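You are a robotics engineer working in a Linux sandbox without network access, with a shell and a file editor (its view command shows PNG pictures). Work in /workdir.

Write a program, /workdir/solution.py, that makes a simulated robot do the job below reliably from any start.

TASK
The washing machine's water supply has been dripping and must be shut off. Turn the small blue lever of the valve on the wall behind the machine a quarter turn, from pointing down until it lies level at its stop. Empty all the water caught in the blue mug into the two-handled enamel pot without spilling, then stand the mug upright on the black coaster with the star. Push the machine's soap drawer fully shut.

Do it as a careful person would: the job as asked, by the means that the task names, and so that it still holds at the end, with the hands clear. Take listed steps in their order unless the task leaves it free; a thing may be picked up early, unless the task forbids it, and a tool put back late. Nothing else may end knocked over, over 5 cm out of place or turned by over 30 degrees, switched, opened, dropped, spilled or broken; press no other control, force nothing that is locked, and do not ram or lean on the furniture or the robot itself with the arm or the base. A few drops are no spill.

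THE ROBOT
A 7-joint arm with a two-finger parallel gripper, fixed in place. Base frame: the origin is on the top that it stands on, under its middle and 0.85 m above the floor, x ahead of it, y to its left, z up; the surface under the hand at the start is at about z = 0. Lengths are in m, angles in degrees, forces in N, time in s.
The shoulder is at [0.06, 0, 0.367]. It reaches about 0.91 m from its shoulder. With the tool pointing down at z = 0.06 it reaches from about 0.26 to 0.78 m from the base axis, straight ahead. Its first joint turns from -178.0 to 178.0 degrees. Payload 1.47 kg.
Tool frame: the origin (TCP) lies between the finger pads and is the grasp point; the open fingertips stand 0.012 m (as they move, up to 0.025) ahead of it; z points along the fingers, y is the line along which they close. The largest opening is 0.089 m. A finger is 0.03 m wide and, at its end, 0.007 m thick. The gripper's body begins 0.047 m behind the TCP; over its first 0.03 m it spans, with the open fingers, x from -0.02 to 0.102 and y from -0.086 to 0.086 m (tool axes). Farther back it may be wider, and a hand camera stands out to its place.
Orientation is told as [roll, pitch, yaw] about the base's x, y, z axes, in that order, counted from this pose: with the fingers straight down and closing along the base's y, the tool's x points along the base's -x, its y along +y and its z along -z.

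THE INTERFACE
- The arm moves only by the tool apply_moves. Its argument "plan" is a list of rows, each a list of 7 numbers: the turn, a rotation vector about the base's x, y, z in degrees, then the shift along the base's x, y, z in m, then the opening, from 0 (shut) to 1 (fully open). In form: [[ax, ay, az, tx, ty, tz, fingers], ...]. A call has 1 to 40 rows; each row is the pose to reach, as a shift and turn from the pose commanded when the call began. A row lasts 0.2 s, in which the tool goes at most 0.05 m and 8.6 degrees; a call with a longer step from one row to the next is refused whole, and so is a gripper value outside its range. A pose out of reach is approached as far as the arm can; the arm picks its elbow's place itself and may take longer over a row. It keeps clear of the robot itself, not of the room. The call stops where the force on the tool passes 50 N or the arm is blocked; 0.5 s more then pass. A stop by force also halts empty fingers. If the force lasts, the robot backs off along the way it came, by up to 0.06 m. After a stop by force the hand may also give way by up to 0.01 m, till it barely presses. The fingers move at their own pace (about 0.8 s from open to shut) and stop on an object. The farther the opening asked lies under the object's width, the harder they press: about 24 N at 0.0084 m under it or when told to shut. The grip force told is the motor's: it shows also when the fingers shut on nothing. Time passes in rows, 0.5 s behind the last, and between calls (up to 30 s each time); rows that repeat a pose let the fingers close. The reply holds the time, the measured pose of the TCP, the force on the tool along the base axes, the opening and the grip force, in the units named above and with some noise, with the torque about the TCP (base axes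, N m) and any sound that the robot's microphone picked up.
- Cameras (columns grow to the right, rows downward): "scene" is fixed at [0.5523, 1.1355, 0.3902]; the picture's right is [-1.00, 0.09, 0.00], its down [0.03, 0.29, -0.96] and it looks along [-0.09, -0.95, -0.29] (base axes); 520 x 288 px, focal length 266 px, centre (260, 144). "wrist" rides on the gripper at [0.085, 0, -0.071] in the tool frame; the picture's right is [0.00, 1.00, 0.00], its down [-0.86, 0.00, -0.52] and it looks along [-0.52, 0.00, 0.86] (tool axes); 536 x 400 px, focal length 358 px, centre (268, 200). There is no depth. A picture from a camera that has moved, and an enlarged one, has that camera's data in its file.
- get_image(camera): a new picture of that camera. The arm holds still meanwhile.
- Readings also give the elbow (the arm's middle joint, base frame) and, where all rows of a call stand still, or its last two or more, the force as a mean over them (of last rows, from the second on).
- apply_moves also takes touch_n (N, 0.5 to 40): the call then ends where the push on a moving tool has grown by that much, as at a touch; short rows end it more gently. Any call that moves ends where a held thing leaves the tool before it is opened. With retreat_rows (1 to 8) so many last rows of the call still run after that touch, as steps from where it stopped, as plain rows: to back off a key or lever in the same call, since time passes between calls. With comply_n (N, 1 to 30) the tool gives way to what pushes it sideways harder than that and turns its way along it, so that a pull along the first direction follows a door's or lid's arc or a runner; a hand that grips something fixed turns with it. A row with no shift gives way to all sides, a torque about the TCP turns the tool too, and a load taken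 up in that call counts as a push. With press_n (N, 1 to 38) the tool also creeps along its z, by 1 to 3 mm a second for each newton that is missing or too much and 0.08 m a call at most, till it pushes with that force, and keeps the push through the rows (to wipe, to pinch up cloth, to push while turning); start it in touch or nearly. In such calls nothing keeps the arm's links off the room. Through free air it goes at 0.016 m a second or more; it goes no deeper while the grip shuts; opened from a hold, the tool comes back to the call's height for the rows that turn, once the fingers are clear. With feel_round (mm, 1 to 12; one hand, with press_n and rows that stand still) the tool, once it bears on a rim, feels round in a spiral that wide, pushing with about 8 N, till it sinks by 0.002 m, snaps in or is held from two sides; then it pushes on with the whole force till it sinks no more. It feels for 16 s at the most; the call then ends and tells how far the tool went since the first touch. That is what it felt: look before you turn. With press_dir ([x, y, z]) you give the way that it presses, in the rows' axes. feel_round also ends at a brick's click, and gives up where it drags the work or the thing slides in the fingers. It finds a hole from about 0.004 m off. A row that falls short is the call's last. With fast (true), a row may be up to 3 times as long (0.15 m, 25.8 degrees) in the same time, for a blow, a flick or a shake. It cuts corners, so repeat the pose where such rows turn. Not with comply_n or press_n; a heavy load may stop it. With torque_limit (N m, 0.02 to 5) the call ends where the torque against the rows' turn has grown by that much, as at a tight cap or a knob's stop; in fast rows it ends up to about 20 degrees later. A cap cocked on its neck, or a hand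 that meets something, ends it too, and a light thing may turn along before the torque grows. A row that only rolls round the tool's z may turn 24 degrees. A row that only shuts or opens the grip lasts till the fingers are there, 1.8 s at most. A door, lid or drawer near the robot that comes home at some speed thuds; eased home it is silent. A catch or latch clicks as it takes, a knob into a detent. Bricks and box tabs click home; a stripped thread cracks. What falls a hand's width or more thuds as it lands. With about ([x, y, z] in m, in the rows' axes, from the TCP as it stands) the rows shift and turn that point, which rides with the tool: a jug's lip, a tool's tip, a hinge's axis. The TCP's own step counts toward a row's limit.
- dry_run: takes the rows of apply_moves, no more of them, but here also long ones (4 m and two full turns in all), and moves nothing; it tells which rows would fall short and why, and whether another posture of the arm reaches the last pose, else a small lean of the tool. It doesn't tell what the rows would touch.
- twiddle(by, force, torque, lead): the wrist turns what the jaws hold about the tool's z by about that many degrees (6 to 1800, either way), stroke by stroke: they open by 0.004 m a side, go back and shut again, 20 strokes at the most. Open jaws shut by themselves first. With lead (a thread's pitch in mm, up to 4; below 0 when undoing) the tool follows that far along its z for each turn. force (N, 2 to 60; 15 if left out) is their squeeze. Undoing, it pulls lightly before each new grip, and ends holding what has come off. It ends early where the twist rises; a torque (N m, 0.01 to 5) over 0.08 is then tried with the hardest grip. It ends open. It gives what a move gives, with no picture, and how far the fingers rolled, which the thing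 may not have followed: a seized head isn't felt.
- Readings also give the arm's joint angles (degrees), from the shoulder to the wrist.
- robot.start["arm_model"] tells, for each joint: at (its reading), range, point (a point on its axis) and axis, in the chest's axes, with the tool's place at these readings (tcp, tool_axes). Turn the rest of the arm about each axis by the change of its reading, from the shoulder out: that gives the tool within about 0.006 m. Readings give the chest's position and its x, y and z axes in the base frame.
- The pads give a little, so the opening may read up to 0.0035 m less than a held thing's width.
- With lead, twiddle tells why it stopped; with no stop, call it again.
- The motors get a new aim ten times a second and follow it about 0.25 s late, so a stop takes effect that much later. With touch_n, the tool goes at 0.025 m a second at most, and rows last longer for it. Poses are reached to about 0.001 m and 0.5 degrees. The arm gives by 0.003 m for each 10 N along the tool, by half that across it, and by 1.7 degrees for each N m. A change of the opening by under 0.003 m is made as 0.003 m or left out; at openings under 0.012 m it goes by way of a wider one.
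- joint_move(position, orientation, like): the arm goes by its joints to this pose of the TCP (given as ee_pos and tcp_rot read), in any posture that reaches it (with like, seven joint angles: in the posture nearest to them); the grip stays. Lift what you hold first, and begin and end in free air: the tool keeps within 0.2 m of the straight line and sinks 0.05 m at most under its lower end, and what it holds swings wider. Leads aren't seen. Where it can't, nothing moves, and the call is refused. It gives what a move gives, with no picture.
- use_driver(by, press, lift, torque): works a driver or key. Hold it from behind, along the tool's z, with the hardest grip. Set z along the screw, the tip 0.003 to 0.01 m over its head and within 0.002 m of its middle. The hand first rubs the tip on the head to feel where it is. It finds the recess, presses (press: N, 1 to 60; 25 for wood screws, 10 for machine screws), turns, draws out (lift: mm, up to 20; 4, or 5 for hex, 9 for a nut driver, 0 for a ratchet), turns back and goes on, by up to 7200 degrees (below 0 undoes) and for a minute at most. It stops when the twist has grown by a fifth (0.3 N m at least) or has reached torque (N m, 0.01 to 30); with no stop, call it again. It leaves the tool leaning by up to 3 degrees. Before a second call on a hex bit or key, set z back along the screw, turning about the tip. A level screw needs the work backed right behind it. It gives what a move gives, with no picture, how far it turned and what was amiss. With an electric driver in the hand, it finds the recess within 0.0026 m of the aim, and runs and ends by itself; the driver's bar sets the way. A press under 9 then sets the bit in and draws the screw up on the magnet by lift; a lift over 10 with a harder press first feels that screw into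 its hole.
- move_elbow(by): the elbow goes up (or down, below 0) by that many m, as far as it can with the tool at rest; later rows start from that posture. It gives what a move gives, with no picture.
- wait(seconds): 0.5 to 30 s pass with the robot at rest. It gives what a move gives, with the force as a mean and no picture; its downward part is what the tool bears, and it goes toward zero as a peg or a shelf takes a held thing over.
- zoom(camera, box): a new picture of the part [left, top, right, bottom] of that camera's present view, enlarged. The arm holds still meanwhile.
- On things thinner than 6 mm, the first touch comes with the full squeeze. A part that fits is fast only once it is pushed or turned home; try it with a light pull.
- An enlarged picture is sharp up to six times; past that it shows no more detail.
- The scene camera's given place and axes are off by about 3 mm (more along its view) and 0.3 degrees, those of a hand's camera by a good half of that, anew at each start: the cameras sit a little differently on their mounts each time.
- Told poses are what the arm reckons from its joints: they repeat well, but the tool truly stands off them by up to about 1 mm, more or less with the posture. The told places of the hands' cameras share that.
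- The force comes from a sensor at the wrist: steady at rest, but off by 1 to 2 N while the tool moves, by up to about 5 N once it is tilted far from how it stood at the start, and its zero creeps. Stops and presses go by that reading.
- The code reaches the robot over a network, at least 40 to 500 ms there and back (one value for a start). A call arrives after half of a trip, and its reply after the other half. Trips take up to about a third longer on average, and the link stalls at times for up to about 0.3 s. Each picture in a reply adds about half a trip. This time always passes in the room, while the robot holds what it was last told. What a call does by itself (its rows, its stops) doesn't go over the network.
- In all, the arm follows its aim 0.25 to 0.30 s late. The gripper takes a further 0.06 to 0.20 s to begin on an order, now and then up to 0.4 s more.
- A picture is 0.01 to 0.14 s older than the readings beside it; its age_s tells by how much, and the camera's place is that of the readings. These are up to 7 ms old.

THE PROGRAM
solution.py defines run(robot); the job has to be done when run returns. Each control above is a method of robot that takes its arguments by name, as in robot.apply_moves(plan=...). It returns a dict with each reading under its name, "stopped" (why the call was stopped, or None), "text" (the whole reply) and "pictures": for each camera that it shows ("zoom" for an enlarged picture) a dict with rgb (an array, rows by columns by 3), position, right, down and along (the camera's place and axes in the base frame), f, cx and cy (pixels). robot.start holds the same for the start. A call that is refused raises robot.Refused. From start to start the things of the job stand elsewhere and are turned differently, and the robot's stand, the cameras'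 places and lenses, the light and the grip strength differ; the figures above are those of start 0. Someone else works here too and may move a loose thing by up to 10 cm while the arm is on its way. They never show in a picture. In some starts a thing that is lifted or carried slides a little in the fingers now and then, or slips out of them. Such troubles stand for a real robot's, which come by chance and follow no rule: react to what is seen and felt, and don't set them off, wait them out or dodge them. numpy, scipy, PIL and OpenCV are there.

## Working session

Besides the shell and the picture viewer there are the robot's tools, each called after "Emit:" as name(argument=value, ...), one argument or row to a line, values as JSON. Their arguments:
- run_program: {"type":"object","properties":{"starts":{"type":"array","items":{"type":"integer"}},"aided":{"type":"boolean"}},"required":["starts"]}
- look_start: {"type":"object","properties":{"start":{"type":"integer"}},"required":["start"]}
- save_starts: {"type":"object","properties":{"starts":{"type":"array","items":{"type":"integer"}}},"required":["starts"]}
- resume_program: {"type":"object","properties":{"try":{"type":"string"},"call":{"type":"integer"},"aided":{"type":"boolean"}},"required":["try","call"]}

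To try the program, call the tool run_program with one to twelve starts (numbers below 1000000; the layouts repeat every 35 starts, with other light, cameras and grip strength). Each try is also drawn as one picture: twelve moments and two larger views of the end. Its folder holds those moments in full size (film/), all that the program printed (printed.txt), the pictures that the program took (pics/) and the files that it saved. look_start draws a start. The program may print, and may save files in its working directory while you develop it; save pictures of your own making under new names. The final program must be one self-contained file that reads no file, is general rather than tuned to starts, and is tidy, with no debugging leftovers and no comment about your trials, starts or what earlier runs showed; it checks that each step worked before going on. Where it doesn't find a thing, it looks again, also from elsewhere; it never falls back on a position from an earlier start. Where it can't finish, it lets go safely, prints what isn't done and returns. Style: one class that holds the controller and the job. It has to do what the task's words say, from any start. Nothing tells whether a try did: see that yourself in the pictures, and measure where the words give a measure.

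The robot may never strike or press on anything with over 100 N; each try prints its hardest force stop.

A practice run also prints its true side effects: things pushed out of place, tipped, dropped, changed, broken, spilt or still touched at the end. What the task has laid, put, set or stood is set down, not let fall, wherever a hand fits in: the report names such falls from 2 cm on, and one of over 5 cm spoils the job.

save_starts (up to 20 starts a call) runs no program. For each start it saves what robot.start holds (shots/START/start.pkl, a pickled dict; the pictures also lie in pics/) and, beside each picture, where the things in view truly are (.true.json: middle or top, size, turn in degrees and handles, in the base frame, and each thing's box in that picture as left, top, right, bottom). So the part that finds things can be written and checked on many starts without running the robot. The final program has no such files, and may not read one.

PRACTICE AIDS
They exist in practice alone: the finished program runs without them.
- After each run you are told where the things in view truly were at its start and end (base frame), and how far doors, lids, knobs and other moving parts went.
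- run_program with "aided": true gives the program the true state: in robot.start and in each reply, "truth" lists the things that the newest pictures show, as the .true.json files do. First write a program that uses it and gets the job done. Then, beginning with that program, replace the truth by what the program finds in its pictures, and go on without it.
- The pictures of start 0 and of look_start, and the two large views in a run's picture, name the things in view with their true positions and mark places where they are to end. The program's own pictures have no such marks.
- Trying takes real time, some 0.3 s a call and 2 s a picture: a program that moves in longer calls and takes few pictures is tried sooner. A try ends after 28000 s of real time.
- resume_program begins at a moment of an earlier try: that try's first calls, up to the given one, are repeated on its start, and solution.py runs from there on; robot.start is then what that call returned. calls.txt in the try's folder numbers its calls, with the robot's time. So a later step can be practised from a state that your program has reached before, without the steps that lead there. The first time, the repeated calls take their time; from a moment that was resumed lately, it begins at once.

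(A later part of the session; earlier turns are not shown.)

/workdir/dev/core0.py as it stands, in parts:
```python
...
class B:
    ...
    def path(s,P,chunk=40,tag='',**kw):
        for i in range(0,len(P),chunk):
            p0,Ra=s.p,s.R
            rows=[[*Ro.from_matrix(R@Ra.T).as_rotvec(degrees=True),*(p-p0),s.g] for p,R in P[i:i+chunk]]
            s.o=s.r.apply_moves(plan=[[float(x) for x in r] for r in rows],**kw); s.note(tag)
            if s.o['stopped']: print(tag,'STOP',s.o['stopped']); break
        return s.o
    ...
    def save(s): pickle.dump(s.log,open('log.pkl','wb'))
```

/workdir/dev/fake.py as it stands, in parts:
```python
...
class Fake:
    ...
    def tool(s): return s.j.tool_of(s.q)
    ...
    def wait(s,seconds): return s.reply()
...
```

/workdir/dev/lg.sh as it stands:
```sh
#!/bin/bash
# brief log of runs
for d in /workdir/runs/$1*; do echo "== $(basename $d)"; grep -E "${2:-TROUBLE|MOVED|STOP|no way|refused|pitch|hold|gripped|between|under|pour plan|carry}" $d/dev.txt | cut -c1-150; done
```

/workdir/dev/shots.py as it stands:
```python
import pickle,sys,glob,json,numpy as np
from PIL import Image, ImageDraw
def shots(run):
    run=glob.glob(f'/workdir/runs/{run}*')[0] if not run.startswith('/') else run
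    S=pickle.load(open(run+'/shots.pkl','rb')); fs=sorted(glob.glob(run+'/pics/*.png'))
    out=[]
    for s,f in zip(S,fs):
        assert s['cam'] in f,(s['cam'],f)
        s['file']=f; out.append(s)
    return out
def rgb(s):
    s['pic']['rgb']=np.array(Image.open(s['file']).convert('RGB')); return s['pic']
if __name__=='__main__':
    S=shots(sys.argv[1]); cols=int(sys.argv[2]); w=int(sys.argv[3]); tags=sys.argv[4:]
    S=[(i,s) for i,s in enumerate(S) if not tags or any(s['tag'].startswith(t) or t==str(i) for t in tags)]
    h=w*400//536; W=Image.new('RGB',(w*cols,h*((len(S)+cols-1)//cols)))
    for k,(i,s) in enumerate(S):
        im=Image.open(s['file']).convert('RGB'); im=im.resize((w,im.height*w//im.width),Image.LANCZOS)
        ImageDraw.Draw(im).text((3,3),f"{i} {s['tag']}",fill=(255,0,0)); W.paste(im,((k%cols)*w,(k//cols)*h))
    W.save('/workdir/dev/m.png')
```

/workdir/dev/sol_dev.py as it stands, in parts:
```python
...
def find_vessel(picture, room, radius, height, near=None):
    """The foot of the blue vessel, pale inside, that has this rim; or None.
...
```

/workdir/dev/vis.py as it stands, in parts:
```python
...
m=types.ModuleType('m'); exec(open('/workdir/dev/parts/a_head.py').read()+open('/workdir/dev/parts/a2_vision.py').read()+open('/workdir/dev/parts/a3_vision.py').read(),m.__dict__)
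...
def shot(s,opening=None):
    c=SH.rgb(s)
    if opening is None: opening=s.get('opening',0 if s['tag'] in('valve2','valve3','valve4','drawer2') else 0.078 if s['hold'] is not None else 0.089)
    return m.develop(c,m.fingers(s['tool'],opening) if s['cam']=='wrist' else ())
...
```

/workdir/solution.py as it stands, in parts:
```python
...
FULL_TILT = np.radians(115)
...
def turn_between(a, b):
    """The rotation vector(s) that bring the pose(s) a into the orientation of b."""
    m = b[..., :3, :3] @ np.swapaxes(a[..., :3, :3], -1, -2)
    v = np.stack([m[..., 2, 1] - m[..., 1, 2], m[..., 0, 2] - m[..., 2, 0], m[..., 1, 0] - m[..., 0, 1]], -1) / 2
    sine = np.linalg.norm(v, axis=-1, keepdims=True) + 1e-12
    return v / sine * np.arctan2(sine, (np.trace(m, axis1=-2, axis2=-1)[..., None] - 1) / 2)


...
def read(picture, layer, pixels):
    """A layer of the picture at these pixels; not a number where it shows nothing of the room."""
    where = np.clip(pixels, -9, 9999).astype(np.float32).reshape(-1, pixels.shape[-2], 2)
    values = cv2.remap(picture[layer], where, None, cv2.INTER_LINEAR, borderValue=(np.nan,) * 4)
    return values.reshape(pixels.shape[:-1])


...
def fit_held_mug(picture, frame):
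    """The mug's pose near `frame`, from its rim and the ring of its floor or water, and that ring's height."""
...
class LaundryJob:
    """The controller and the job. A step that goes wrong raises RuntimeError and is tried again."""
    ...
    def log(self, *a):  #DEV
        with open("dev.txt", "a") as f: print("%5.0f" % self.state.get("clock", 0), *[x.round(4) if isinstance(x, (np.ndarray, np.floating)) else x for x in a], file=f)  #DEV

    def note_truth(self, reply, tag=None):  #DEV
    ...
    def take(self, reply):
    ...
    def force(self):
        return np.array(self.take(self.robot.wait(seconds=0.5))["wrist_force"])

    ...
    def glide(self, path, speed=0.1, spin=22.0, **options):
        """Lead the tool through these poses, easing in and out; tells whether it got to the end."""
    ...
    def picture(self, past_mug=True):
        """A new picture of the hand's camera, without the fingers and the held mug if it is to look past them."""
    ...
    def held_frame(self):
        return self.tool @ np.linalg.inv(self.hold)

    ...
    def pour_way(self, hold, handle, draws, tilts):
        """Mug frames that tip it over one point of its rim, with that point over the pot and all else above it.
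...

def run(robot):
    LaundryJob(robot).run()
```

Emit:
run_program(
  starts=[42,48,51,54,57,60,63,66],
  aided=true,
)

```text
start 42: the program ran to its end; ended at 260 s after 122 calls; force stops 0; side effects: none; picture: runs/013_start42/film.png
truly, at the start (base frame, m): washer stop valve lever middle [0.722, 0.098, 0.226], turned to 0.0 degrees (shut 0.0, open 90.0); mug middle [0.243, 0.194, 0.048], turned -91.0 degrees; enamel dye pot middle [0.513, 0.359, 0.05], turned -56.0 degrees; powdered coaster middle [0.617, 0.116, 0.004], turned 85.0 degrees; washing machine soap drawer middle [0.376, 0.522, -0.08], slid to 0.1 (shut 0.0, open 0.2); washing machine plug middle [0.531, -0.149, 0.243], turned -135.0 degrees; laundry detergent middle [0.523, -0.014, 0.692], turned -135.0 degrees; small spray bottle middle [0.354, -0.184, 0.662], turned -135.0 degrees; powdered coaster middle [0.356, -0.016, 0.004], turned -45.0 degrees; laundry detergent middle [0.693, 0.156, 0.692], turned -135.0 degrees; washing machine cord middle [0.55, -0.134, 0.062]
truly, at the end (base frame, m): washer stop valve lever middle [0.739, 0.115, 0.25], turned to 90.0 degrees (shut 0.0, open 90.0); mug middle [0.63, 0.105, 0.056], turned -41.0 degrees; enamel dye pot middle [0.513, 0.359, 0.05], turned -56.0 degrees; washing machine soap drawer middle [0.447, 0.452, -0.08], slid to 0.0 (shut 0.0, open 0.2); washing machine plug middle [0.531, -0.149, 0.243], turned -135.0 degrees; laundry detergent middle [0.693, 0.156, 0.692], turned -135.0 degrees; washing machine cord middle [0.55, -0.134, 0.062]; laundry detergent middle [0.523, -0.014, 0.692], turned -135.0 degrees; powdered coaster middle [0.356, -0.016, 0.004], turned -45.0 degrees
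truly, parts that move: washer stop valve lever turns from 0 (shut) to 90 (open) degrees: 0 at the start, 0 to 90 on the way, 90 at the end; washing machine soap drawer slides from 0 (shut) to 200 (open) mm: 100 at the start, -0 to 100 on the way, 0 at the end; washing machine program dial turns from 0 (shut) to 315 (open) degrees: -0 at the start, -0 to -0 on the way, -0 at the end; tumble dryer water tank slides from 0 (shut) to 200 (open) mm: 0 at the start, 0 to 0 on the way, 0 at the end; washing machine door turns from 0 (shut) to 130 (open) degrees: 0 at the start, 0 to 0 on the way, 0 at the end
Done.

start 48: the program ran to its end; ended at 260 s after 150 calls; force stops 0; side effects: none; picture: runs/013_start48/film.png
truly, at the start (base frame, m): washer stop valve lever middle [0.722, 0.098, 0.226], turned to 0.0 degrees (shut 0.0, open 90.0); mug middle [0.42, 0.183, 0.048], turned 53.0 degrees; enamel dye pot middle [0.549, 0.38, 0.05], turned -45.0 degrees; powdered coaster middle [0.667, 0.17, 0.004], turned -68.0 degrees; washing machine soap drawer middle [0.376, 0.522, -0.08], slid to 0.1 (shut 0.0, open 0.2); small spray bottle middle [0.354, -0.184, 0.662], turned -135.0 degrees; laundry detergent middle [0.523, -0.014, 0.692], turned -135.0 degrees; washing machine plug middle [0.531, -0.149, 0.243], turned -135.0 degrees
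truly, at the end (base frame, m): washer stop valve lever middle [0.739, 0.115, 0.25], turned to 90.0 degrees (shut 0.0, open 90.0); mug middle [0.672, 0.188, 0.056], turned 70.0 degrees; enamel dye pot middle [0.549, 0.38, 0.05], turned -45.0 degrees; powdered coaster middle [0.667, 0.17, 0.004], turned -68.0 degrees; washing machine soap drawer middle [0.447, 0.452, -0.08], slid to 0.0 (shut 0.0, open 0.2); powdered coaster middle [0.457, 0.033, 0.004], turned -45.0 degrees; washing machine cord middle [0.55, -0.134, 0.062]; laundry detergent middle [0.693, 0.156, 0.692], turned -135.0 degrees; laundry detergent middle [0.523, -0.014, 0.692], turned -135.0 degrees
truly, parts that move: washer stop valve lever turns from 0 (shut) to 90 (open) degrees: 0 at the start, 0 to 90 on the way, 90 at the end; washing machine soap drawer slides from 0 (shut) to 200 (open) mm: 100 at the start, 0 to 100 on the way, 0 at the end; washing machine program dial turns from 0 (shut) to 315 (open) degrees: -0 at the start, -0 to -0 on the way, -0 at the end; washing machine door turns from 0 (shut) to 130 (open) degrees: 0 at the start, 0 to 0 on the way, 0 at the end
Done.

start 51: the program ran to its end; ended at 258 s after 130 calls; force stops 0; side effects: none; picture: runs/013_start51/film.png
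truly, at the start (base frame, m): washer stop valve lever middle [0.722, 0.098, 0.226], turned to 0.0 degrees (shut 0.0, open 90.0); mug middle [0.356, 0.03, 0.048], turned 148.0 degrees; enamel dye pot middle [0.491, 0.301, 0.05], turned -97.0 degrees; powdered coaster middle [0.631, 0.069, 0.004], turned -90.0 degrees; washing machine soap drawer middle [0.376, 0.522, -0.08], slid to 0.1 (shut 0.0, open 0.2)
truly, at the end (base frame, m): washer stop valve lever middle [0.739, 0.115, 0.25], turned to 90.0 degrees (shut 0.0, open 90.0); mug middle [0.62, 0.054, 0.056], turned -127.0 degrees; enamel dye pot middle [0.491, 0.301, 0.05], turned -97.0 degrees; powdered coaster middle [0.631, 0.069, 0.004], turned -90.0 degrees; washing machine soap drawer middle [0.447, 0.452, -0.08], slid to 0.0 (shut 0.0, open 0.2); washing machine plug middle [0.531, -0.149, 0.243], turned -135.0 degrees; washing machine cord middle [0.55, -0.134, 0.062]; powdered coaster middle [0.425, -0.085, 0.004], turned -45.0 degrees
truly, parts that move: washer stop valve lever turns from 0 (shut) to 90 (open) degrees: 0 at the start, 0 to 90 on the way, 90 at the end; washing machine soap drawer slides from 0 (shut) to 200 (open) mm: 100 at the start, -0 to 100 on the way, 0 at the end; washing machine program dial turns from 0 (shut) to 315 (open) degrees: -0 at the start, -0 to -0 on the way, -0 at the end; tumble dryer water tank slides from 0 (shut) to 200 (open) mm: 0 at the start, 0 to 0 on the way, 0 at the end; washing machine door turns from 0 (shut) to 130 (open) degrees: 0 at the start, 0 to 0 on the way, 0 at the end
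Done.

start 54: the program ran to its end; ended at 241 s after 136 calls; force stops 0; side effects: none; picture: runs/013_start54/film.png
truly, at the start (base frame, m): washer stop valve lever middle [0.758, 0.134, 0.226], turned to 0.0 degrees (shut 0.0, open 90.0); mug middle [0.255, 0.302, 0.048], turned -125.0 degrees; enamel dye pot middle [0.439, 0.388, 0.05], turned -47.0 degrees; powdered coaster middle [0.58, 0.169, 0.004], turned -82.0 degrees; washing machine soap drawer middle [0.412, 0.558, -0.08], slid to 0.1 (shut 0.0, open 0.2); laundry detergent middle [0.559, 0.021, 0.692], turned -135.0 degrees; laundry detergent middle [0.728, 0.191, 0.692], turned -135.0 degrees
truly, at the end (base frame, m): washer stop valve lever middle [0.775, 0.151, 0.25], turned to 90.0 degrees (shut 0.0, open 90.0); mug middle [0.561, 0.17, 0.056], turned -179.0 degrees; enamel dye pot middle [0.439, 0.388, 0.05], turned -47.0 degrees; washing machine soap drawer middle [0.482, 0.487, -0.08], slid to 0.0 (shut 0.0, open 0.2); laundry detergent middle [0.728, 0.191, 0.692], turned -135.0 degrees; washing machine plug middle [0.566, -0.113, 0.243], turned -135.0 degrees; laundry detergent middle [0.559, 0.021, 0.692], turned -135.0 degrees; washing machine cord middle [0.585, -0.099, 0.062]
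truly, parts that move: washer stop valve lever turns from 0 (shut) to 90 (open) degrees: 0 at the start, 0 to 90 on the way, 90 at the end; washing machine soap drawer slides from 0 (shut) to 200 (open) mm: 100 at the start, -0 to 100 on the way, 0 at the end; washing machine program dial turns from 0 (shut) to 315 (open) degrees: -0 at the start, -0 to -0 on the way, -0 at the end; tumble dryer water tank slides from 0 (shut) to 200 (open) mm: 0 at the start, 0 to 0 on the way, 0 at the end; washing machine door turns from 0 (shut) to 130 (open) degrees: 0 at the start, 0 to 0 on the way, 0 at the end
Done.

start 57: the program ran to its end; ended at 231 s after 119 calls; force stops 0; side effects: none; picture: runs/013_start57/film.png
truly, at the start (base frame, m): washer stop valve lever middle [0.722, 0.098, 0.226], turned to 0.0 degrees (shut 0.0, open 90.0); mug middle [0.319, 0.077, 0.048], turned -65.0 degrees; enamel dye pot middle [0.563, 0.328, 0.05], turned 46.0 degrees; powdered coaster middle [0.521, 0.004, 0.004], turned -33.0 degrees; washing machine soap drawer middle [0.376, 0.522, -0.08], slid to 0.1 (shut 0.0, open 0.2)
truly, at the end (base frame, m): washer stop valve lever middle [0.739, 0.115, 0.25], turned to 90.0 degrees (shut 0.0, open 90.0); mug middle [0.518, -0.014, 0.056], turned -101.0 degrees; enamel dye pot middle [0.563, 0.328, 0.05], turned 46.0 degrees; washing machine soap drawer middle [0.447, 0.452, -0.08], slid to 0.0 (shut 0.0, open 0.2); laundry detergent middle [0.693, 0.156, 0.692], turned -135.0 degrees; powdered coaster middle [0.409, -0.069, 0.004], turned -45.0 degrees; laundry detergent middle [0.523, -0.014, 0.692], turned -135.0 degrees
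truly, parts that move: washer stop valve lever turns from 0 (shut) to 90 (open) degrees: 0 at the start, 0 to 90 on the way, 90 at the end; washing machine soap drawer slides from 0 (shut) to 200 (open) mm: 100 at the start, -0 to 100 on the way, 0 at the end; washing machine program dial turns from 0 (shut) to 315 (open) degrees: -0 at the start, -0 to -0 on the way, -0 at the end; tumble dryer water tank slides from 0 (shut) to 200 (open) mm: 0 at the start, 0 to 0 on the way, 0 at the end; washing machine door turns from 0 (shut) to 130 (open) degrees: 0 at the start, 0 to 0 on the way, 0 at the end
Done.

start 60: the program ran to its end; ended at 342 s after 199 calls; force stops 0; side effects: none; picture: runs/013_start60/film.png
truly, at the start (base frame, m): washer stop valve lever middle [0.169, -0.793, 0.226], turned to 0.0 degrees (shut 0.0, open 90.0); mug middle [0.19, -0.281, 0.048], turned 29.0 degrees; enamel dye pot middle [0.376, -0.462, 0.05], turned 129.0 degrees; powdered coaster middle [0.151, -0.523, 0.004], turned -41.0 degrees; washing machine soap drawer middle [0.593, -0.447, -0.08], slid to 0.1 (shut 0.0, open 0.2)
truly, at the end (base frame, m): washer stop valve lever middle [0.186, -0.81, 0.25], turned to 90.0 degrees (shut 0.0, open 90.0); mug middle [0.164, -0.507, 0.056], turned 58.0 degrees; enamel dye pot middle [0.368, -0.46, 0.05], turned 129.0 degrees; powdered coaster middle [0.151, -0.523, 0.004], turned -41.0 degrees; washing machine soap drawer middle [0.522, -0.518, -0.08], slid to 0.0 (shut 0.0, open 0.2); washing machine plug middle [-0.078, -0.601, 0.243], turned 135.0 degrees; laundry detergent middle [0.226, -0.764, 0.692], turned 135.0 degrees; washing machine cord middle [-0.064, -0.62, 0.062]
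truly, parts that move: washer stop valve lever turns from 0 (shut) to 90 (open) degrees: 0 at the start, 0 to 90 on the way, 90 at the end; washing machine soap drawer slides from 0 (shut) to 200 (open) mm: 100 at the start, -0 to 100 on the way, 0 at the end; washing machine program dial turns from 0 (shut) to 315 (open) degrees: -0 at the start, -0 to -0 on the way, -0 at the end; washing machine power button slides from 0 (shut) to 2 (open) mm: -0 at the start, -0 to -0 on the way, -0 at the end; tumble dryer water tank slides from 0 (shut) to 200 (open) mm: 0 at the start, 0 to 0 on the way, 0 at the end; washing machine start button slides from 0 (shut) to 2 (open) mm: -0 at the start, -0 to -0 on the way, -0 at the end; washing machine door turns from 0 (shut) to 130 (open) degrees: 0 at the start, 0 to 0 on the way, 0 at the end
! the pot is not to be seen standing on the machine
Done.

start 63: the program ran to its end; ended at 268 s after 125 calls; force stops 0; side effects: none; picture: runs/013_start63/film.png
truly, at the start (base frame, m): washer stop valve lever middle [0.58, -0.442, 0.226], turned to 0.0 degrees (shut 0.0, open 90.0); mug middle [0.437, 0.049, 0.048], turned 4.0 degrees; enamel dye pot middle [0.628, -0.3, 0.05], turned -160.0 degrees; powdered coaster middle [0.37, -0.355, 0.004], turned -17.0 degrees; washing machine soap drawer middle [0.636, 0.103, -0.08], slid to 0.1 (shut 0.0, open 0.2)
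truly, at the end (base frame, m): washer stop valve lever middle [0.604, -0.442, 0.25], turned to 90.0 degrees (shut 0.0, open 90.0); mug middle [0.387, -0.35, 0.056], turned 16.0 degrees; enamel dye pot middle [0.628, -0.3, 0.05], turned -160.0 degrees; powdered coaster middle [0.37, -0.355, 0.004], turned -17.0 degrees; washing machine soap drawer middle [0.636, 0.003, -0.08], slid to 0.0 (shut 0.0, open 0.2); washing machine plug middle [0.27, -0.481, 0.243], turned 180.0 degrees; laundry detergent middle [0.6, -0.38, 0.692], turned 180.0 degrees; powdered coaster middle [0.24, -0.353, 0.004], turned -90.0 degrees; laundry detergent middle [0.36, -0.38, 0.692], turned 180.0 degrees
truly, parts that move: washer stop valve lever turns from 0 (shut) to 90 (open) degrees: 0 at the start, 0 to 90 on the way, 90 at the end; washing machine soap drawer slides from 0 (shut) to 200 (open) mm: 100 at the start, -0 to 100 on the way, 0 at the end; washing machine program dial turns from 0 (shut) to 315 (open) degrees: -0 at the start, -0 to -0 on the way, -0 at the end; tumble dryer water tank slides from 0 (shut) to 200 (open) mm: 0 at the start, 0 to 0 on the way, 0 at the end; washing machine door turns from 0 (shut) to 130 (open) degrees: 0 at the start, 0 to 0 on the way, 0 at the end
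Done.

start 66: the program ran to its end; ended at 251 s after 127 calls; force stops 0; side effects: none; picture: runs/013_start66/film.png
truly, at the start (base frame, m): washer stop valve lever middle [0.63, -0.392, 0.226], turned to 0.0 degrees (shut 0.0, open 90.0); mug middle [0.469, -0.005, 0.048], turned -39.0 degrees; enamel dye pot middle [0.716, -0.156, 0.05], turned 80.0 degrees; powdered coaster middle [0.524, -0.317, 0.004], turned 21.0 degrees; washing machine soap drawer middle [0.686, 0.153, -0.08], slid to 0.1 (shut 0.0, open 0.2); laundry detergent middle [0.41, -0.33, 0.692], turned 180.0 degrees; washing machine plug middle [0.32, -0.431, 0.243], turned 180.0 degrees
truly, at the end (base frame, m): washer stop valve lever middle [0.654, -0.392, 0.25], turned to 90.0 degrees (shut 0.0, open 90.0); mug middle [0.535, -0.333, 0.056], turned -54.0 degrees; enamel dye pot middle [0.716, -0.156, 0.05], turned 80.0 degrees; powdered coaster middle [0.524, -0.317, 0.004], turned 21.0 degrees; washing machine soap drawer middle [0.686, 0.053, -0.08], slid to 0.0 (shut 0.0, open 0.2); powdered coaster middle [0.337, -0.25, 0.004], turned -90.0 degrees; laundry detergent middle [0.65, -0.33, 0.692], turned 180.0 degrees; laundry detergent middle [0.41, -0.33, 0.692], turned 180.0 degrees
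truly, parts that move: washer stop valve lever turns from 0 (shut) to 90 (open) degrees: 0 at the start, 0 to 90 on the way, 90 at the end; washing machine soap drawer slides from 0 (shut) to 200 (open) mm: 100 at the start, -0 to 100 on the way, 0 at the end; washing machine program dial turns from 0 (shut) to 315 (open) degrees: -0 at the start, -0 to -0 on the way, -0 at the end; tumble dryer water tank slides from 0 (shut) to 200 (open) mm: 0 at the start, 0 to 0 on the way, 0 at the end; washing machine power button slides from 0 (shut) to 2 (open) mm: -0 at the start, -0 to -0 on the way, -0 at the end; washing machine door turns from 0 (shut) to 130 (open) degrees: 0 at the start, 0 to 0 on the way, 0 at the end
Done.
```

```bash
cd /workdir && dev/lg.sh 013 'TROUBLE|MOVED|STOP|no way|refused|lag.*XX'; sed -n '/lever 7/,/pitch/p' runs/013_start60/dev.txt | cut -c1-160 | head -70; python3 - <<'P'
import sys; sys.path.insert(0,'/workdir/dev')
import shots
last=None
for i,s in enumerate(shots.shots('013_start60')):
    t=s['truth'].get('enamel dye pot')
    if t and t['centre']!=last: print(i,s['tag'],t['centre'],t['yaw']); last=t['centre']
P
```

```text
== 013_start42
== 013_start48
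== 013_start51
== 013_start54
== 013_start57
== 013_start60
   92 TROUBLE RuntimeError('the pot is not to be seen standing on the machine')
== 013_start63
== 013_start66
   51 lever 7 (array([ 0.1752, -0.7857,  0.2536]), np.float64(89.8))
   56 at margin 0.040 of 221 [-49.  35.  -6. 110. -51.  59. 142.]
   56 notice 8 coaster coaster [ 0.1514 -0.5221  0.    ] None
   58 at margin 0.040 of 310 [-41.  17.   4. 104. -37.  67. 122.]
   58 notice 9 pot
   61 at margin 0.040 of 292 [-64.   9.  10. 107. -30.  69. 122.]
   61 notice 10 None coaster [ 0.1506 -0.5228  0.    ] None pot [ 0.3786 -0.4612  0.    ] -52 mug [ 0.1743 -0.2849  0.    ] None
   63 at margin 0.040 of 288 [-47.  12.   4. 108. -31.  59.  97.]
   63 notice 11 pot coaster [ 0.1478 -0.5233  0.    ] None
   66 at margin 0.040 of 258 [-40.  32.   4.  77. -35.  72.  89.]
   66 notice 12 None coaster [ 0.1478 -0.5228  0.    ] None pot [ 0.3748 -0.4617  0.    ] -52
   68 at margin 0.040 of 320 [-41.  34.   1.  76. -28.  81.  79.]
   68 notice 13 pot coaster [ 0.1472 -0.5228  0.    ] None mug [ 0.1709 -0.2834  0.    ] None
   70 at margin 0.040 of 266 [-37.  58. -18.  53. -38.  74.  82.]
   70 notice 14 None pot [ 0.3762 -0.4605  0.    ] -52
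   72 at margin 0.040 of 266 [-44.  39.   7.  68. -31.  88.  86.]
   72 notice 15 pot coaster [ 0.1476 -0.5232  0.    ] None mug [ 0.1706 -0.284   0.    ] None
   76 at margin 0.040 of 298 [-31.  33. -18.  94. -42.  84. 106.]
   76 notice 16 None coaster [ 0.1525 -0.5233  0.    ] None pot [ 0.3782 -0.4622  0.    ] -52
   78 at margin 0.040 of 281 [-34.  35.   4.  82. -42.  84. 101.]
   78 notice 17 pot coaster [ 0.1483 -0.5234  0.    ] None mug [ 0.1714 -0.2857  0.    ] None
   80 at margin 0.040 of 249 [-41.   7. -17. 106. -11.  86. 123.]
   80 notice 18 None coaster [ 0.1505 -0.5252  0.    ] None pot [ 0.3794 -0.4656  0.    ] -52 mug [ 0.1749 -0.2868  0.    ] 30
   83 at margin 0.040 of 307 [-21.  17. -28. 101. -15.  65. 111.]
   83 notice 19 pot
   87 at margin 0.040 of 289 [-46.  13. -10.  99. -25.  74. 118.]
   87 notice 20 None coaster [ 0.1509 -0.5228  0.    ] None pot [ 0.379  -0.4611  0.    ] -52 mug [ 0.1747 -0.2845  0.    ] 30
   89 at margin 0.040 of 285 [-21.  14. -17. 110. -33.  62. 134.]
   89 notice 21 pot
   92 at margin 0.040 of 254 [-39.  31. -12.  78. -14.  65.  78.]
   92 notice 22 None coaster [ 0.1465 -0.5219  0.    ] None pot [ 0.3745 -0.4606  0.    ] -52
   92 TROUBLE RuntimeError('the pot is not to be seen standing on the machine')
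   94 at margin 0.040 of 236 [-40.  46. -38.  90.   6.  64.  93.]
   94 notice 23 coaster coaster [ 0.1509 -0.5243  0.    ] None
   98 at margin 0.040 of 312 [-11.  30. -34.  90. -16.  72.  97.]
   98 notice 24 pot coaster [ 0.1482 -0.5232  0.    ] None mug [ 0.1726 -0.2857  0.    ] 30
  101 at margin 0.040 of 277 [-37.  12. -25. 103. -20.  65.  98.]
  101 notice 25 None coaster [ 0.1503 -0.5236  0.    ] None pot [ 0.3789 -0.4613  0.    ] -52 mug [ 0.1744 -0.2844  0.    ] 30
  104 at margin 0.040 of 289 [-36.  15. -11. 106. -23.  57.  81.]
  104 notice 26 pot coaster [ 0.1478 -0.5233  0.    ] None mug [ 0.1713 -0.2854  0.    ] 30
  107 at margin 0.040 of 254 [-23.  24. -20.  93. -27.  55.  78.]
  107 notice 27 None coaster [ 0.1469 -0.5224  0.    ] None pot [ 0.3744 -0.4615  0.    ] -52
  109 at margin 0.040 of 292 [-19.  26. -25.  92. -21.  68.  81.]
  109 notice 28 pot coaster [ 0.1478 -0.5232  0.    ] None mug [ 0.171  -0.2849  0.    ] 30
  112 at margin 0.040 of 241 [-28.  35. -40.  89. -19.  45.  73.]
  112 notice 29 None pot [ 0.3774 -0.4591  0.    ] -52
  115 at margin 0.040 of 313 [-16.  30. -30.  89. -16.  69.  74.]
  115 notice 30 pot coaster [ 0.148  -0.5234  0.    ] None mug [ 0.1713 -0.2848  0.    ] 30
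  118 at margin 0.040 of 304 [-12.  33. -49.  99. -24.  75. 102.]
  118 notice 31 None coaster [ 0.1529 -0.5231  0.    ] None
  121 at margin 0.040 of 270 [-16.  13. -48. 101.  -5.  86.  95.]
  121 notice 32 None coaster [ 0.1513 -0.5246  0.    ] None pot [ 0.3799 -0.464   0.    ] -52 mug [ 0.1756 -0.2863  0.    ] 30
  124 at margin 0.040 of 280 [-15.  24. -39.  95.  -4.  70. 126.]
  124 notice 33 pot
  126 hop off None [ -6.   1. -46. 120. -35.  62. 128.] [  3.   1. -55. 120. -34.  62. 128.]
  126 at margin 0.040 of 283 [ -6.   1. -46. 120. -35.  62. 128.]
  126 notice 34 None coaster [ 0.1509 -0.5226  0.    ] None pot [ 0.3788 -0.4617  0.    ] -52 mug [ 0.1746 -0.2853  0.    ] 30
  128 at margin 0.040 of 266 [  9.   7. -48. 121. -34.  54. 137.]
  128 notice 35 pot pot [ 0.376  -0.4612  0.    ] -50
  131 hop off None [  9.  -0. -47. 135. -29.  73. 137.] [  1.   0. -40. 135. -28.  73. 137.]
  131 at margin 0.040 of 221 [  9.  -0. -47. 135. -29.  73. 137.]
  131 notice 36 mug coaster [ 0.1509 -0.5271  0.    ] None mug [ 0.1746 -0.2884  0.    ] 30
  131 grasps 223 0.0385
  131 places 588 0.0385
  131 pours 230 0.022
  136 at margin 0.022 of 230 [ -5.  14. -36. 143. -30.  53. 147.]
  136 pitch 52.0 handle -165.0
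  342 lever 70 (array([ 0.1767, -0.7867,  0.2515]), np.float64(90.2))
0 start [0.376, -0.462, 0.05] 129.0
47 measure_hold/picture [0.368, -0.46, 0.05] 129.0
```

```bash
cd /workdir && sed -n '/pitch/,/notice .* mug mug/p' runs/013_start60/dev.txt | cut -c1-160 | head -3;  sed -n '/gripped/,/down/p' runs/013_start60/dev.txt | cut -c1-160; cd dev; python3 shots.py 013_start60 4 320 9 11 19 35 41 42 43 44 45 46 47 48; cat > /tmp/v.py <<'P'
import sys; sys.path.insert(0,'/workdir/dev')
from vis import *
S=SH.shots('013_start60'); m.VERBOSE=True
for i in (9,11,19,35):
    s=S[i]; print(i); m.find_vessel(shot(s),s['room'],m.POT_RIM,m.POT_H,s['foot']['pot'])
P
python3 /tmp/v.py | grep -v " 0.[0-2]. -\?0"
```

```text
  136 pitch 52.0 handle -165.0
  136 notice 37 mug mug [ 0.1749 -0.2887  0.    ] 30
  143 gripped 0.0792 28.1
  145 hold 39 [-0.0002 -0.0004  0.0072] [ 0.4 -0.   0. ] 0.0293 0.0792
  145 pour plan 0.022 [0.55 0.   1.   0.3  1.   0.23 1.   0.21]
  152 hold 40 [ 0.0003 -0.0002 -0.0001] [-0.1 -0.   0. ] 0.03 0.0792
  154 notice 41 None
  159 notice 42 None
  163 carry 138 0.0222
  167 notice 43 None pot [ 0.3761 -0.4646  0.    ] -50
  167 pour plan 0.022 [0.53 0.   1.   0.44 0.84 0.08 1.   0.01]
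  173 hold 44 [-0.0009  0.0001  0.0004] [-0.1  0.1 -0. ] 0.0295 0.0792
  175 notice 45 None
  180 notice 46 None
  210 hold 47 [0.0468 0.0008 0.0122] [  0.6 -29.9  -0. ] None 0.0792
  210 carry 201 0.0262
  216 notice 48 None coaster [ 0.1511 -0.5251  0.    ] None
  216 carry 477 0.035
  223 hold 49 [ 0.0005  0.0003 -0.0006] [ 0.1 -0.2 -0. ] None 0.0792
  225 hold 50 [ 0.0003  0.0003 -0.0002] [-0.  -0.1 -0. ] None 0.0792
  232 down 0.0060 3.0
9
    [ 0.3767 -0.462   0.1   ] 1.00 1.00 0.01
    [ 0.3767 -0.462   0.1   ] 1.00 1.00 0.01
11
    [ 0.3758 -0.4624  0.1   ] 1.00 1.00 0.01
    [ 0.3758 -0.4624  0.1   ] 1.00 1.00 0.01
19
    [ 0.3766 -0.4619  0.1   ] 1.00 1.00 0.02
    [ 0.3765 -0.4618  0.1   ] 1.00 1.00 0.02
35
    [ 0.376  -0.4612  0.1   ] 1.00 1.00 0.05
    [ 0.376  -0.4612  0.1   ] 1.00 1.00 0.05
```

View /workdir/dev/m.png

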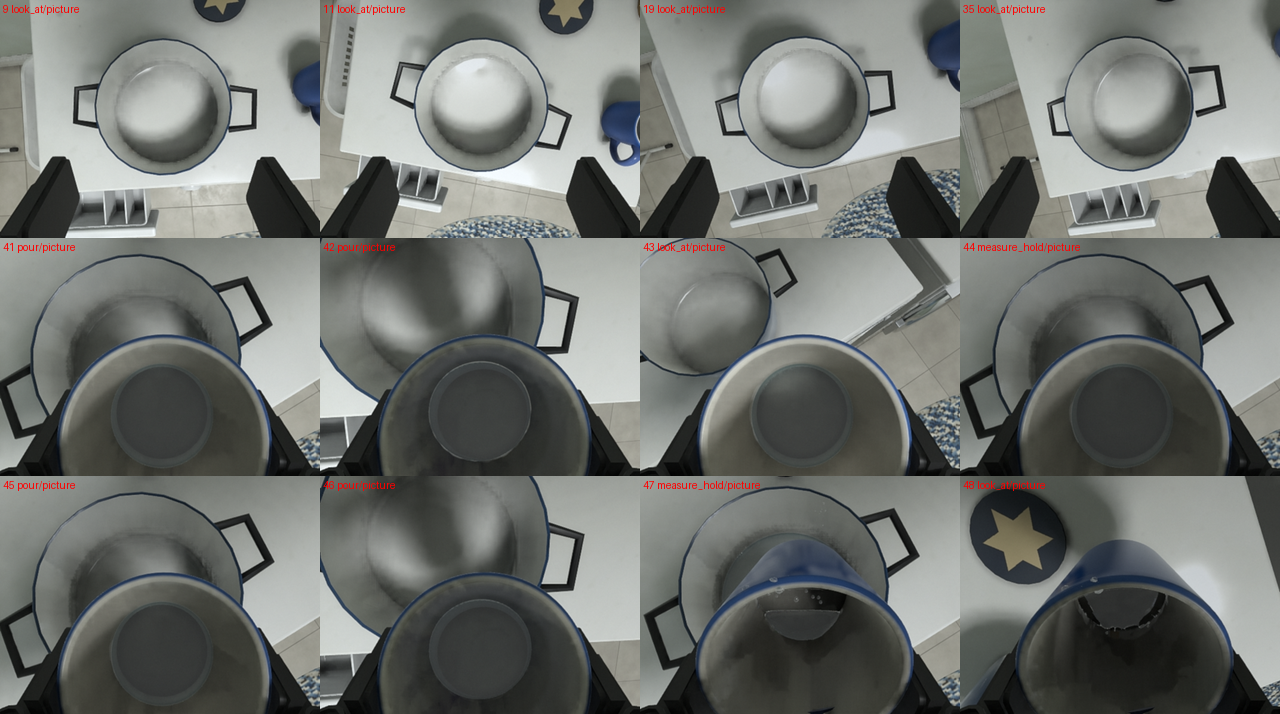

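```bash
cd /workdir && sed -n '/ 180 notice/,/ 210 hold/p' runs/013_start60/dev.txt | cut -c1-160; grep -n -E "^ *(1[23][0-9])" runs/013_start60/calls.txt | cut -c1-220 | sed -n '1,32p'; ls runs/013_start60/film
```

```text
  180 notice 46 None
  210 hold 47 [0.0468 0.0008 0.0122] [  0.6 -29.9  -0. ] None 0.0792
120:120 225.4 s apply_moves
121:121 225.5 s get_image
122:122 227.5 s apply_moves
123:123 228.6 s wait
124:124 230.5 s apply_moves
125:125 231.6 s wait
126:126 233.2 s apply_moves
127:127 234.3 s wait
128:128 236.2 s apply_moves
129:129 239.4 s apply_moves
130:130 241.0 s joint_move
131:131 241.1 s get_image
132:132 243.3 s joint_move
133:133 243.3 s get_image
134:134 245.7 s joint_move
135:135 245.8 s get_image
136:136 248.0 s joint_move
137:137 248.1 s get_image
138:138 250.9 s joint_move
139:139 250.9 s get_image
00_0s.png
01_20s.png
02_43s.png
03_61s.png
04_83s.png
05_101s.png
06_131s.png
07_163s.png
08_200s.png
09_241s.png
10_304s.png
11_342s.png
```

View /workdir/runs/013_start60/film.png

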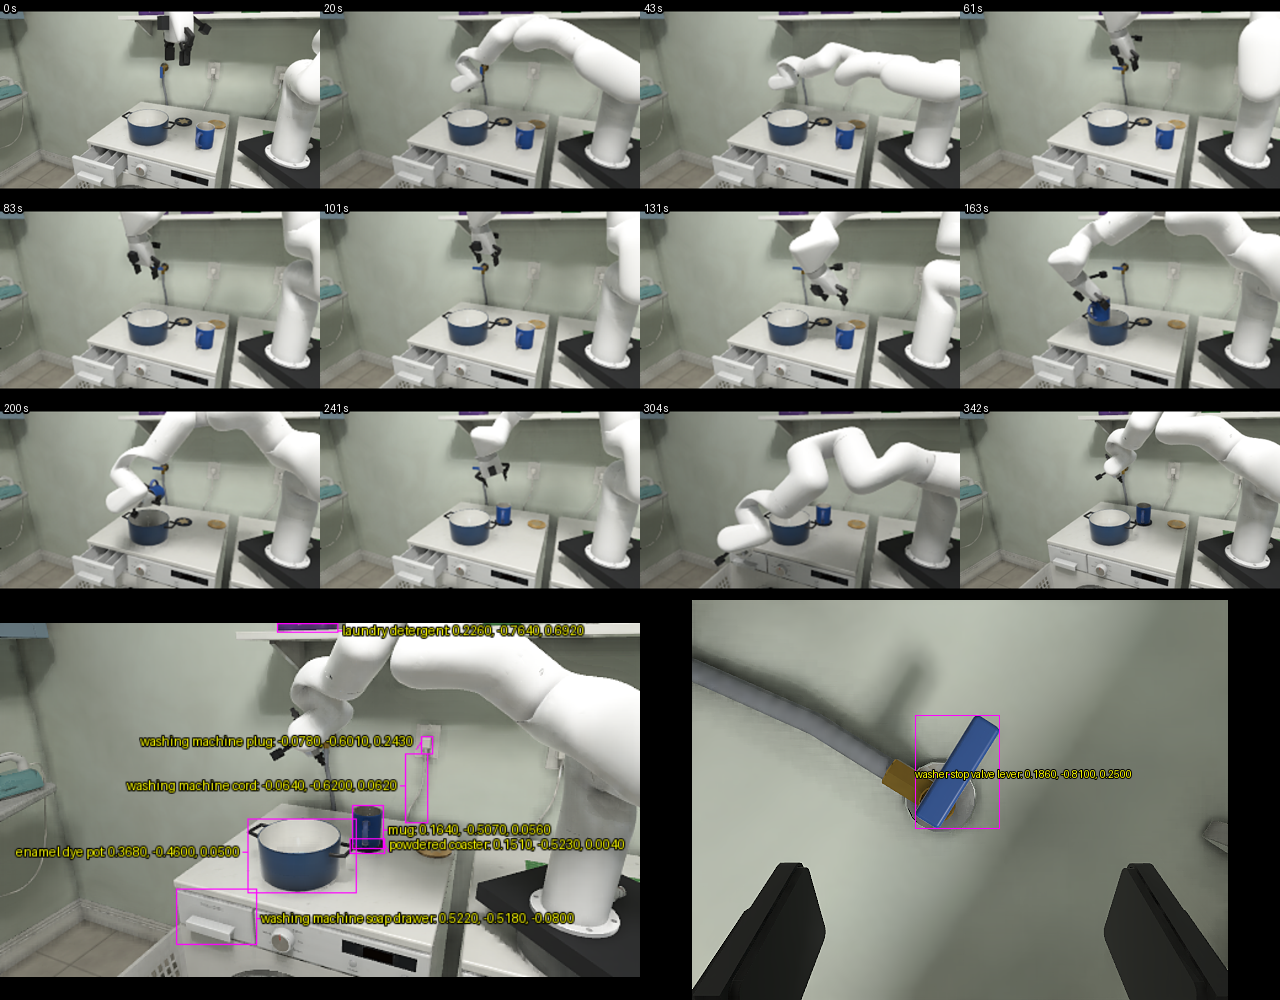

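```bash
cd /workdir && python3 - <<'P'
from PIL import Image
import sys; sys.path.insert(0,'/workdir/dev')
import shots
S=shots.shots('013_start60')
a=Image.open('runs/013_start60/film/08_200s.png').convert('RGB'); print(a.size)
w,h=a.size; a=a.crop((int(w*.28),int(h*.3),int(w*.68),int(h*.85))).resize((560,433),Image.LANCZOS)
W=Image.new('RGB',(1100,833)); W.paste(a,(0,0)); W.paste(Image.open(S[47]['file']),(564,0)); W.paste(Image.open(S[50]['file']),(0,433)); W.paste(Image.open(S[51]['file']),(564,433)); W.save('dev/m.png')
P
awk '$2>178 && $2<212' runs/013_start60/calls.txt; dev/lg.sh 013 'hold|pour plan|pitch' | cut -c1-90
```

```text
(640, 400)
108 180.0 s apply_moves
109 180.1 s get_image
110 189.0 s apply_moves
111 197.3 s apply_moves
112 200.3 s wait
113 205.2 s apply_moves
114 209.8 s apply_moves
115 209.9 s get_image
== 013_start42
   90 pitch 39.0 handle -5.0
  102 hold 13 [0.0002 0.0016 0.0049] [ 0.2 -0.1  0. ] 0.0303 0.0785
  102 pour plan 0.022 [0.91 0.   0.87 0.44 0.42 0.56 0.3  0.04]
  109 hold 14 [-0.0002 -0.0007  0.    ] [-0.2  0.1 -0. ] 0.0301 0.0785
  145 hold 16 [0.0039 0.0013 0.    ] [ 0.7 -2.9 -0. ] 0.0075 0.0779
  159 hold 18 [ 0.0017 -0.     -0.0001] [-0.1 -0.1  0. ] 0.0078 0.0779
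  162 hold 19 [-0.0007 -0.0002  0.0001] [ 0. -0. -0.] 0.0078 0.0779
== 013_start48
   86 pitch 51.0 handle 158.0
   94 hold 13 [ 0.0014  0.0012 -0.001 ] [ 0.1 -0.4 -0. ] 0.0298 0.0783
   94 pour plan 0.022 [0.84 0.04 0.74 0.51 0.55 0.57 0.73 0.25]
  101 hold 14 [-0.0001  0.0006  0.0001] [ 0.   0.3 -0. ] 0.0284 0.0783
  131 hold 16 [ 0.     -0.0002 -0.0001] [-0.1  0.1 -0. ] 0.0069 0.0783
  144 hold 18 [ 0.      0.     -0.0002] [ 0.1 -0.   0. ] 0.0075 0.0783
  146 hold 19 [-0.0003 -0.     -0.0001] [ 0. -0. -0.] 0.0075 0.0783
== 013_start51
   83 pitch 37.0 handle -50.0
   94 hold 13 [ 0.0006 -0.0027  0.0009] [ 0.2 -0.3 -0. ] 0.0306 0.0775
   94 pour plan 0.022 [0.72 0.   0.61 0.76 0.46 0.57 0.63 0.16]
  102 hold 14 [0.0002 0.0007 0.    ] [ 0.  -0.2 -0. ] 0.0288 0.0775
  131 hold 16 [0.0022 0.0004 0.0002] [ 0.2 -1.  -0. ] 0.007 0.0775
  145 hold 18 [-0.0008  0.0002 -0.0001] [ 0.2  0.  -0. ] 0.0081 0.0775
  148 hold 19 [ 0.0005  0.     -0.0001] [-0.1 -0.  -0. ] 0.0079 0.0775
== 013_start54
   68 pitch 57.0 handle -136.0
   77 hold 13 [-0.0001  0.0023 -0.001 ] [0.3 0.6 0. ] 0.0334 0.0788
   77 pour plan 0.022 [0.77 0.36 0.55 0.   0.27 0.59 0.89 0.13]
   83 hold 14 [-0.0012 -0.0003  0.0001] [-0.3  0.4  0. ] 0.0288 0.0788
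  110 hold 16 [0.0064 0.0006 0.0002] [ 0.2 -3.8 -0. ] 0.0078 0.0785
  123 hold 18 [-0.0003  0.0001 -0.0001] [ 0.1 -0.2  0. ] 0.0086 0.0785
  126 hold 19 [ 0.0002  0.0001 -0.0001] [ 0.1 -0.  -0. ] 0.0088 0.0785
== 013_start57
   75 pitch 25.0 handle 7.0
   84 hold 13 [-0.0066 -0.0017 -0.0063] [-1.3  2.4 -0. ] 0.0358 0.0793
   84 pour plan 0.0157 [0.93 0.02 0.54 0.43 0.62 0.41 0.28 0.38]
  100 hold 14 [ 0.0008  0.002  -0.0014] [ 1.3 -1.1 -0. ] 0.0305 0.0785
  127 hold 16 [ 0.007   0.0012 -0.0011] [ 0.3 -4.5 -0. ] 0.0069 0.0775
  141 hold 18 [-0. -0.  0.] [ 0.1  0.  -0. ] 0.0079 0.0775
  144 hold 19 [ 0.     -0.0001 -0.0004] [ 0.   0.1 -0. ] 0.008 0.0775
== 013_start60
  136 pitch 52.0 handle -165.0
  145 hold 39 [-0.0002 -0.0004  0.0072] [ 0.4 -0.   0. ] 0.0293 0.0792
  145 pour plan 0.022 [0.55 0.   1.   0.3  1.   0.23 1.   0.21]
  152 hold 40 [ 0.0003 -0.0002 -0.0001] [-0.1 -0.   0. ] 0.03 0.0792
  167 pour plan 0.022 [0.53 0.   1.   0.44 0.84 0.08 1.   0.01]
  173 hold 44 [-0.0009  0.0001  0.0004] [-0.1  0.1 -0. ] 0.0295 0.0792
  210 hold 47 [0.0468 0.0008 0.0122] [  0.6 -29.9  -0. ] None 0.0792
  223 hold 49 [ 0.0005  0.0003 -0.0006] [ 0.1 -0.2 -0. ] None 0.0792
  225 hold 50 [ 0.0003  0.0003 -0.0002] [-0.  -0.1 -0. ] None 0.0792
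== 013_start63
   80 pitch 52.0 handle 164.0
   90 hold 13 [0.0005 0.0006 0.0026] [ 0.2 -0.4 -0. ] 0.0299 0.0792
   90 pour plan 0.022 [0.77 0.01 0.89 0.56 0.17 0.32 0.21 0.03]
   99 hold 14 [-0.0001  0.0002 -0.0002] [ 0.1  0.4 -0. ] 0.028 0.0792
  134 hold 16 [ 0.0041 -0.0005 -0.0002] [-0.3 -2.4  0. ] 0.007 0.0792
  148 hold 18 [-0.0004  0.      0.0006] [ 0.1 -0.2 -0. ] 0.0074 0.0792
  151 hold 19 [0.0005 0.     0.0005] [-0. -0. -0.] 0.0074 0.0792
== 013_start66
   87 pitch 33.0 handle 35.0
   97 hold 13 [-0.0005 -0.0006  0.0008] [-0.2  0.  -0. ] 0.0309 0.0788
   97 pour plan 0.022 [0.25 0.19 0.33 0.33 0.55 0.63 0.41 0.27]
  105 hold 14 [-0.0004 -0.0003 -0.0003] [-0.4  0.4  0. ] 0.0304 0.0784
  131 hold 16 [ 0.0074  0.0004 -0.0046] [ 0.6 -2.5 -0. ] 0.0074 0.0776
  147 hold 18 [ 0.0005  0.0009 -0.0049] [0.  0.1 0. ] 0.0082 0.0776
  150 hold 19 [-0.0011  0.0003 -0.0002] [0. 0. 0.] 0.008 0.0776
```

View /workdir/dev/m.png

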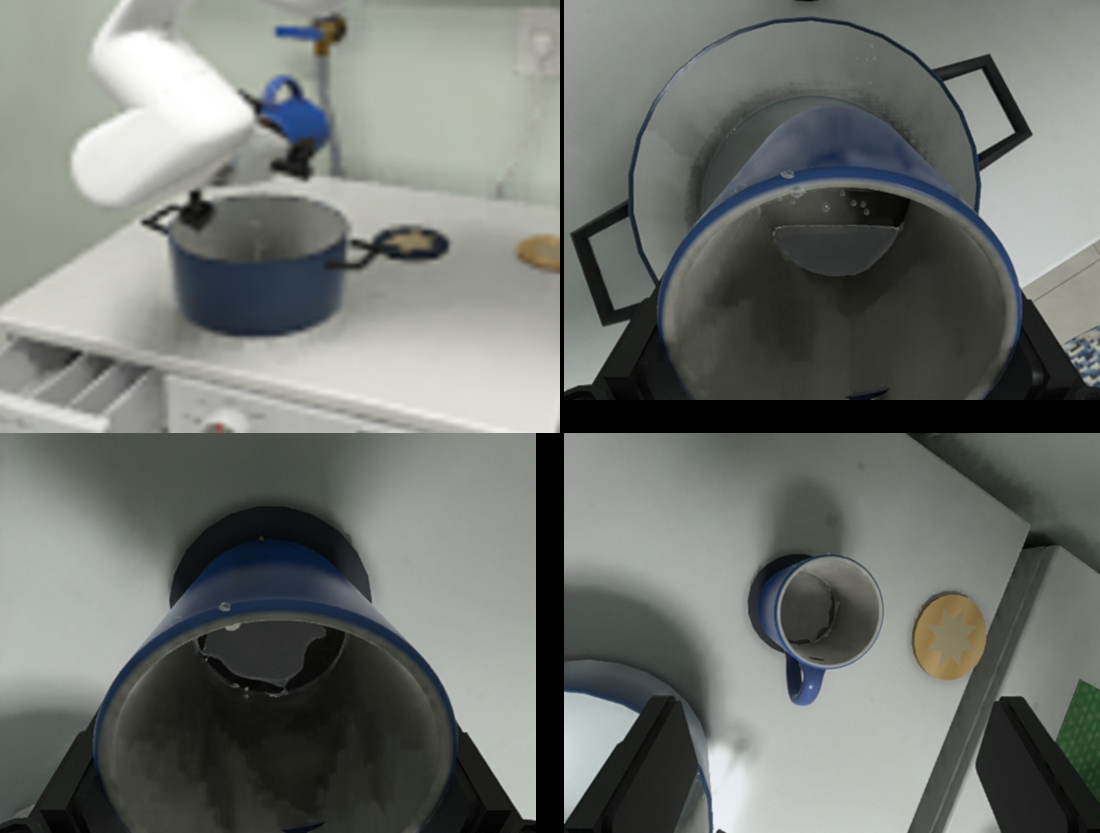

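```bash
cd /workdir && python3 - <<'P'
import sys; sys.path.insert(0,'/workdir/dev')
import shots, numpy as np
S=shots.shots('013_start60'); s=S[46]
src=open('runs/013_start60/solution.py').read()
src=src[:src.index('def run(robot):')]
src+=f'''
def run(robot):
    import pickle
    j=LaundryJob.__new__(LaundryJob); j.robot=robot; j.clicked=False; j.truth={{}}; j.shots=[]; j.rng=np.random.default_rng(0)
    j.take(robot.wait(seconds=0.5)); j.aim=j.tool; j.grip=0.7
    j.hold=np.array({s['hold'].tolist()}); j.room=np.array({s['room'].tolist()}); j.foot={{k:np.array(v) for k,v in { {k:v.tolist() for k,v in s['foot'].items()} }.items()}}
    j.handle=np.radians(-165)
    way,_=j.pour_way(j.hold,np.array(j.handle),np.array([0.53,0,1.0]),np.linspace(0,FULL_TILT,24))
    path=[f@j.hold for f in way]; h0=j.hold.copy()
    j.log("start off",(path[4]-j.tool)[:3,3],np.degrees(turn_between(path[4],j.tool)))
    at=4
    for k in [8,11,14,16,18,20,22,23,20,17,14,10,5,0]:
        j.glide(path[at:k+1] if k>at else path[k:at+1][::-1],spin=12); at=k
        f=j.force(); tq=np.array(j.state["wrist_torque"])
        reply=robot.zoom(camera="scene",box=[130,90,330,200]); j.note_truth(reply,"zoom%d"%k)
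        fr,lv=fit_held_mug(j.picture(past_mug=False),j.held_frame())
        if fr is not None: j.hold=np.linalg.inv(fr)@j.tool
        j.log(k*5,f,tq,j.truth["enamel dye pot"]["centre"],np.degrees(turn_between(h0,j.hold)).round(1),np.degrees(j.q).round(),j.tool[:3,3])
'''
open('solution.py','w').write(src)
P
```

```text
(no output)
```

Emit:
resume_program(
  try="013_start60",
  call=109,
  aided=true,
)

```text
start 60: the program ran to its end; ended at 258 s after 57 calls; force stops 0; side effects: tea mug is still touched; picture: runs/014_start60/film.png
truly, at the start (base frame, m): washer stop valve lever middle [0.169, -0.793, 0.226], turned to 0.0 degrees (shut 0.0, open 90.0); mug middle [0.19, -0.281, 0.048], turned 29.0 degrees; enamel dye pot middle [0.376, -0.462, 0.05], turned 129.0 degrees; powdered coaster middle [0.151, -0.523, 0.004], turned -41.0 degrees; washing machine soap drawer middle [0.593, -0.447, -0.08], slid to 0.1 (shut 0.0, open 0.2)
truly, at the end (base frame, m): washer stop valve lever middle [0.186, -0.81, 0.25], turned to 90.0 degrees (shut 0.0, open 90.0); mug middle [0.415, -0.425, 0.161], turned 31.0 degrees; enamel dye pot middle [0.369, -0.463, 0.05], turned 125.0 degrees; powdered coaster middle [0.151, -0.523, 0.004], turned -41.0 degrees; washing machine soap drawer middle [0.593, -0.447, -0.08], slid to 0.1 (shut 0.0, open 0.2); washing machine program dial middle [0.459, -0.326, -0.073], turned to -0.0 degrees (shut 0.0, open 315.0); washing machine power button middle [0.344, -0.222, -0.089], slid to -0.0 (shut 0.0, open 0.002)
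truly, parts that move: washer stop valve lever turns from 0 (shut) to 90 (open) degrees: 0 at the start, 0 to 90 on the way, 90 at the end; washing machine soap drawer slides from 0 (shut) to 200 (open) mm: 100 at the start, 100 to 100 on the way, 100 at the end; washing machine program dial turns from 0 (shut) to 315 (open) degrees: -0 at the start, -0 to -0 on the way, -0 at the end; washing machine power button slides from 0 (shut) to 2 (open) mm: -0 at the start, -0 to -0 on the way, -0 at the end; tumble dryer water tank slides from 0 (shut) to 200 (open) mm: 0 at the start, 0 to 0 on the way, 0 at the end
```

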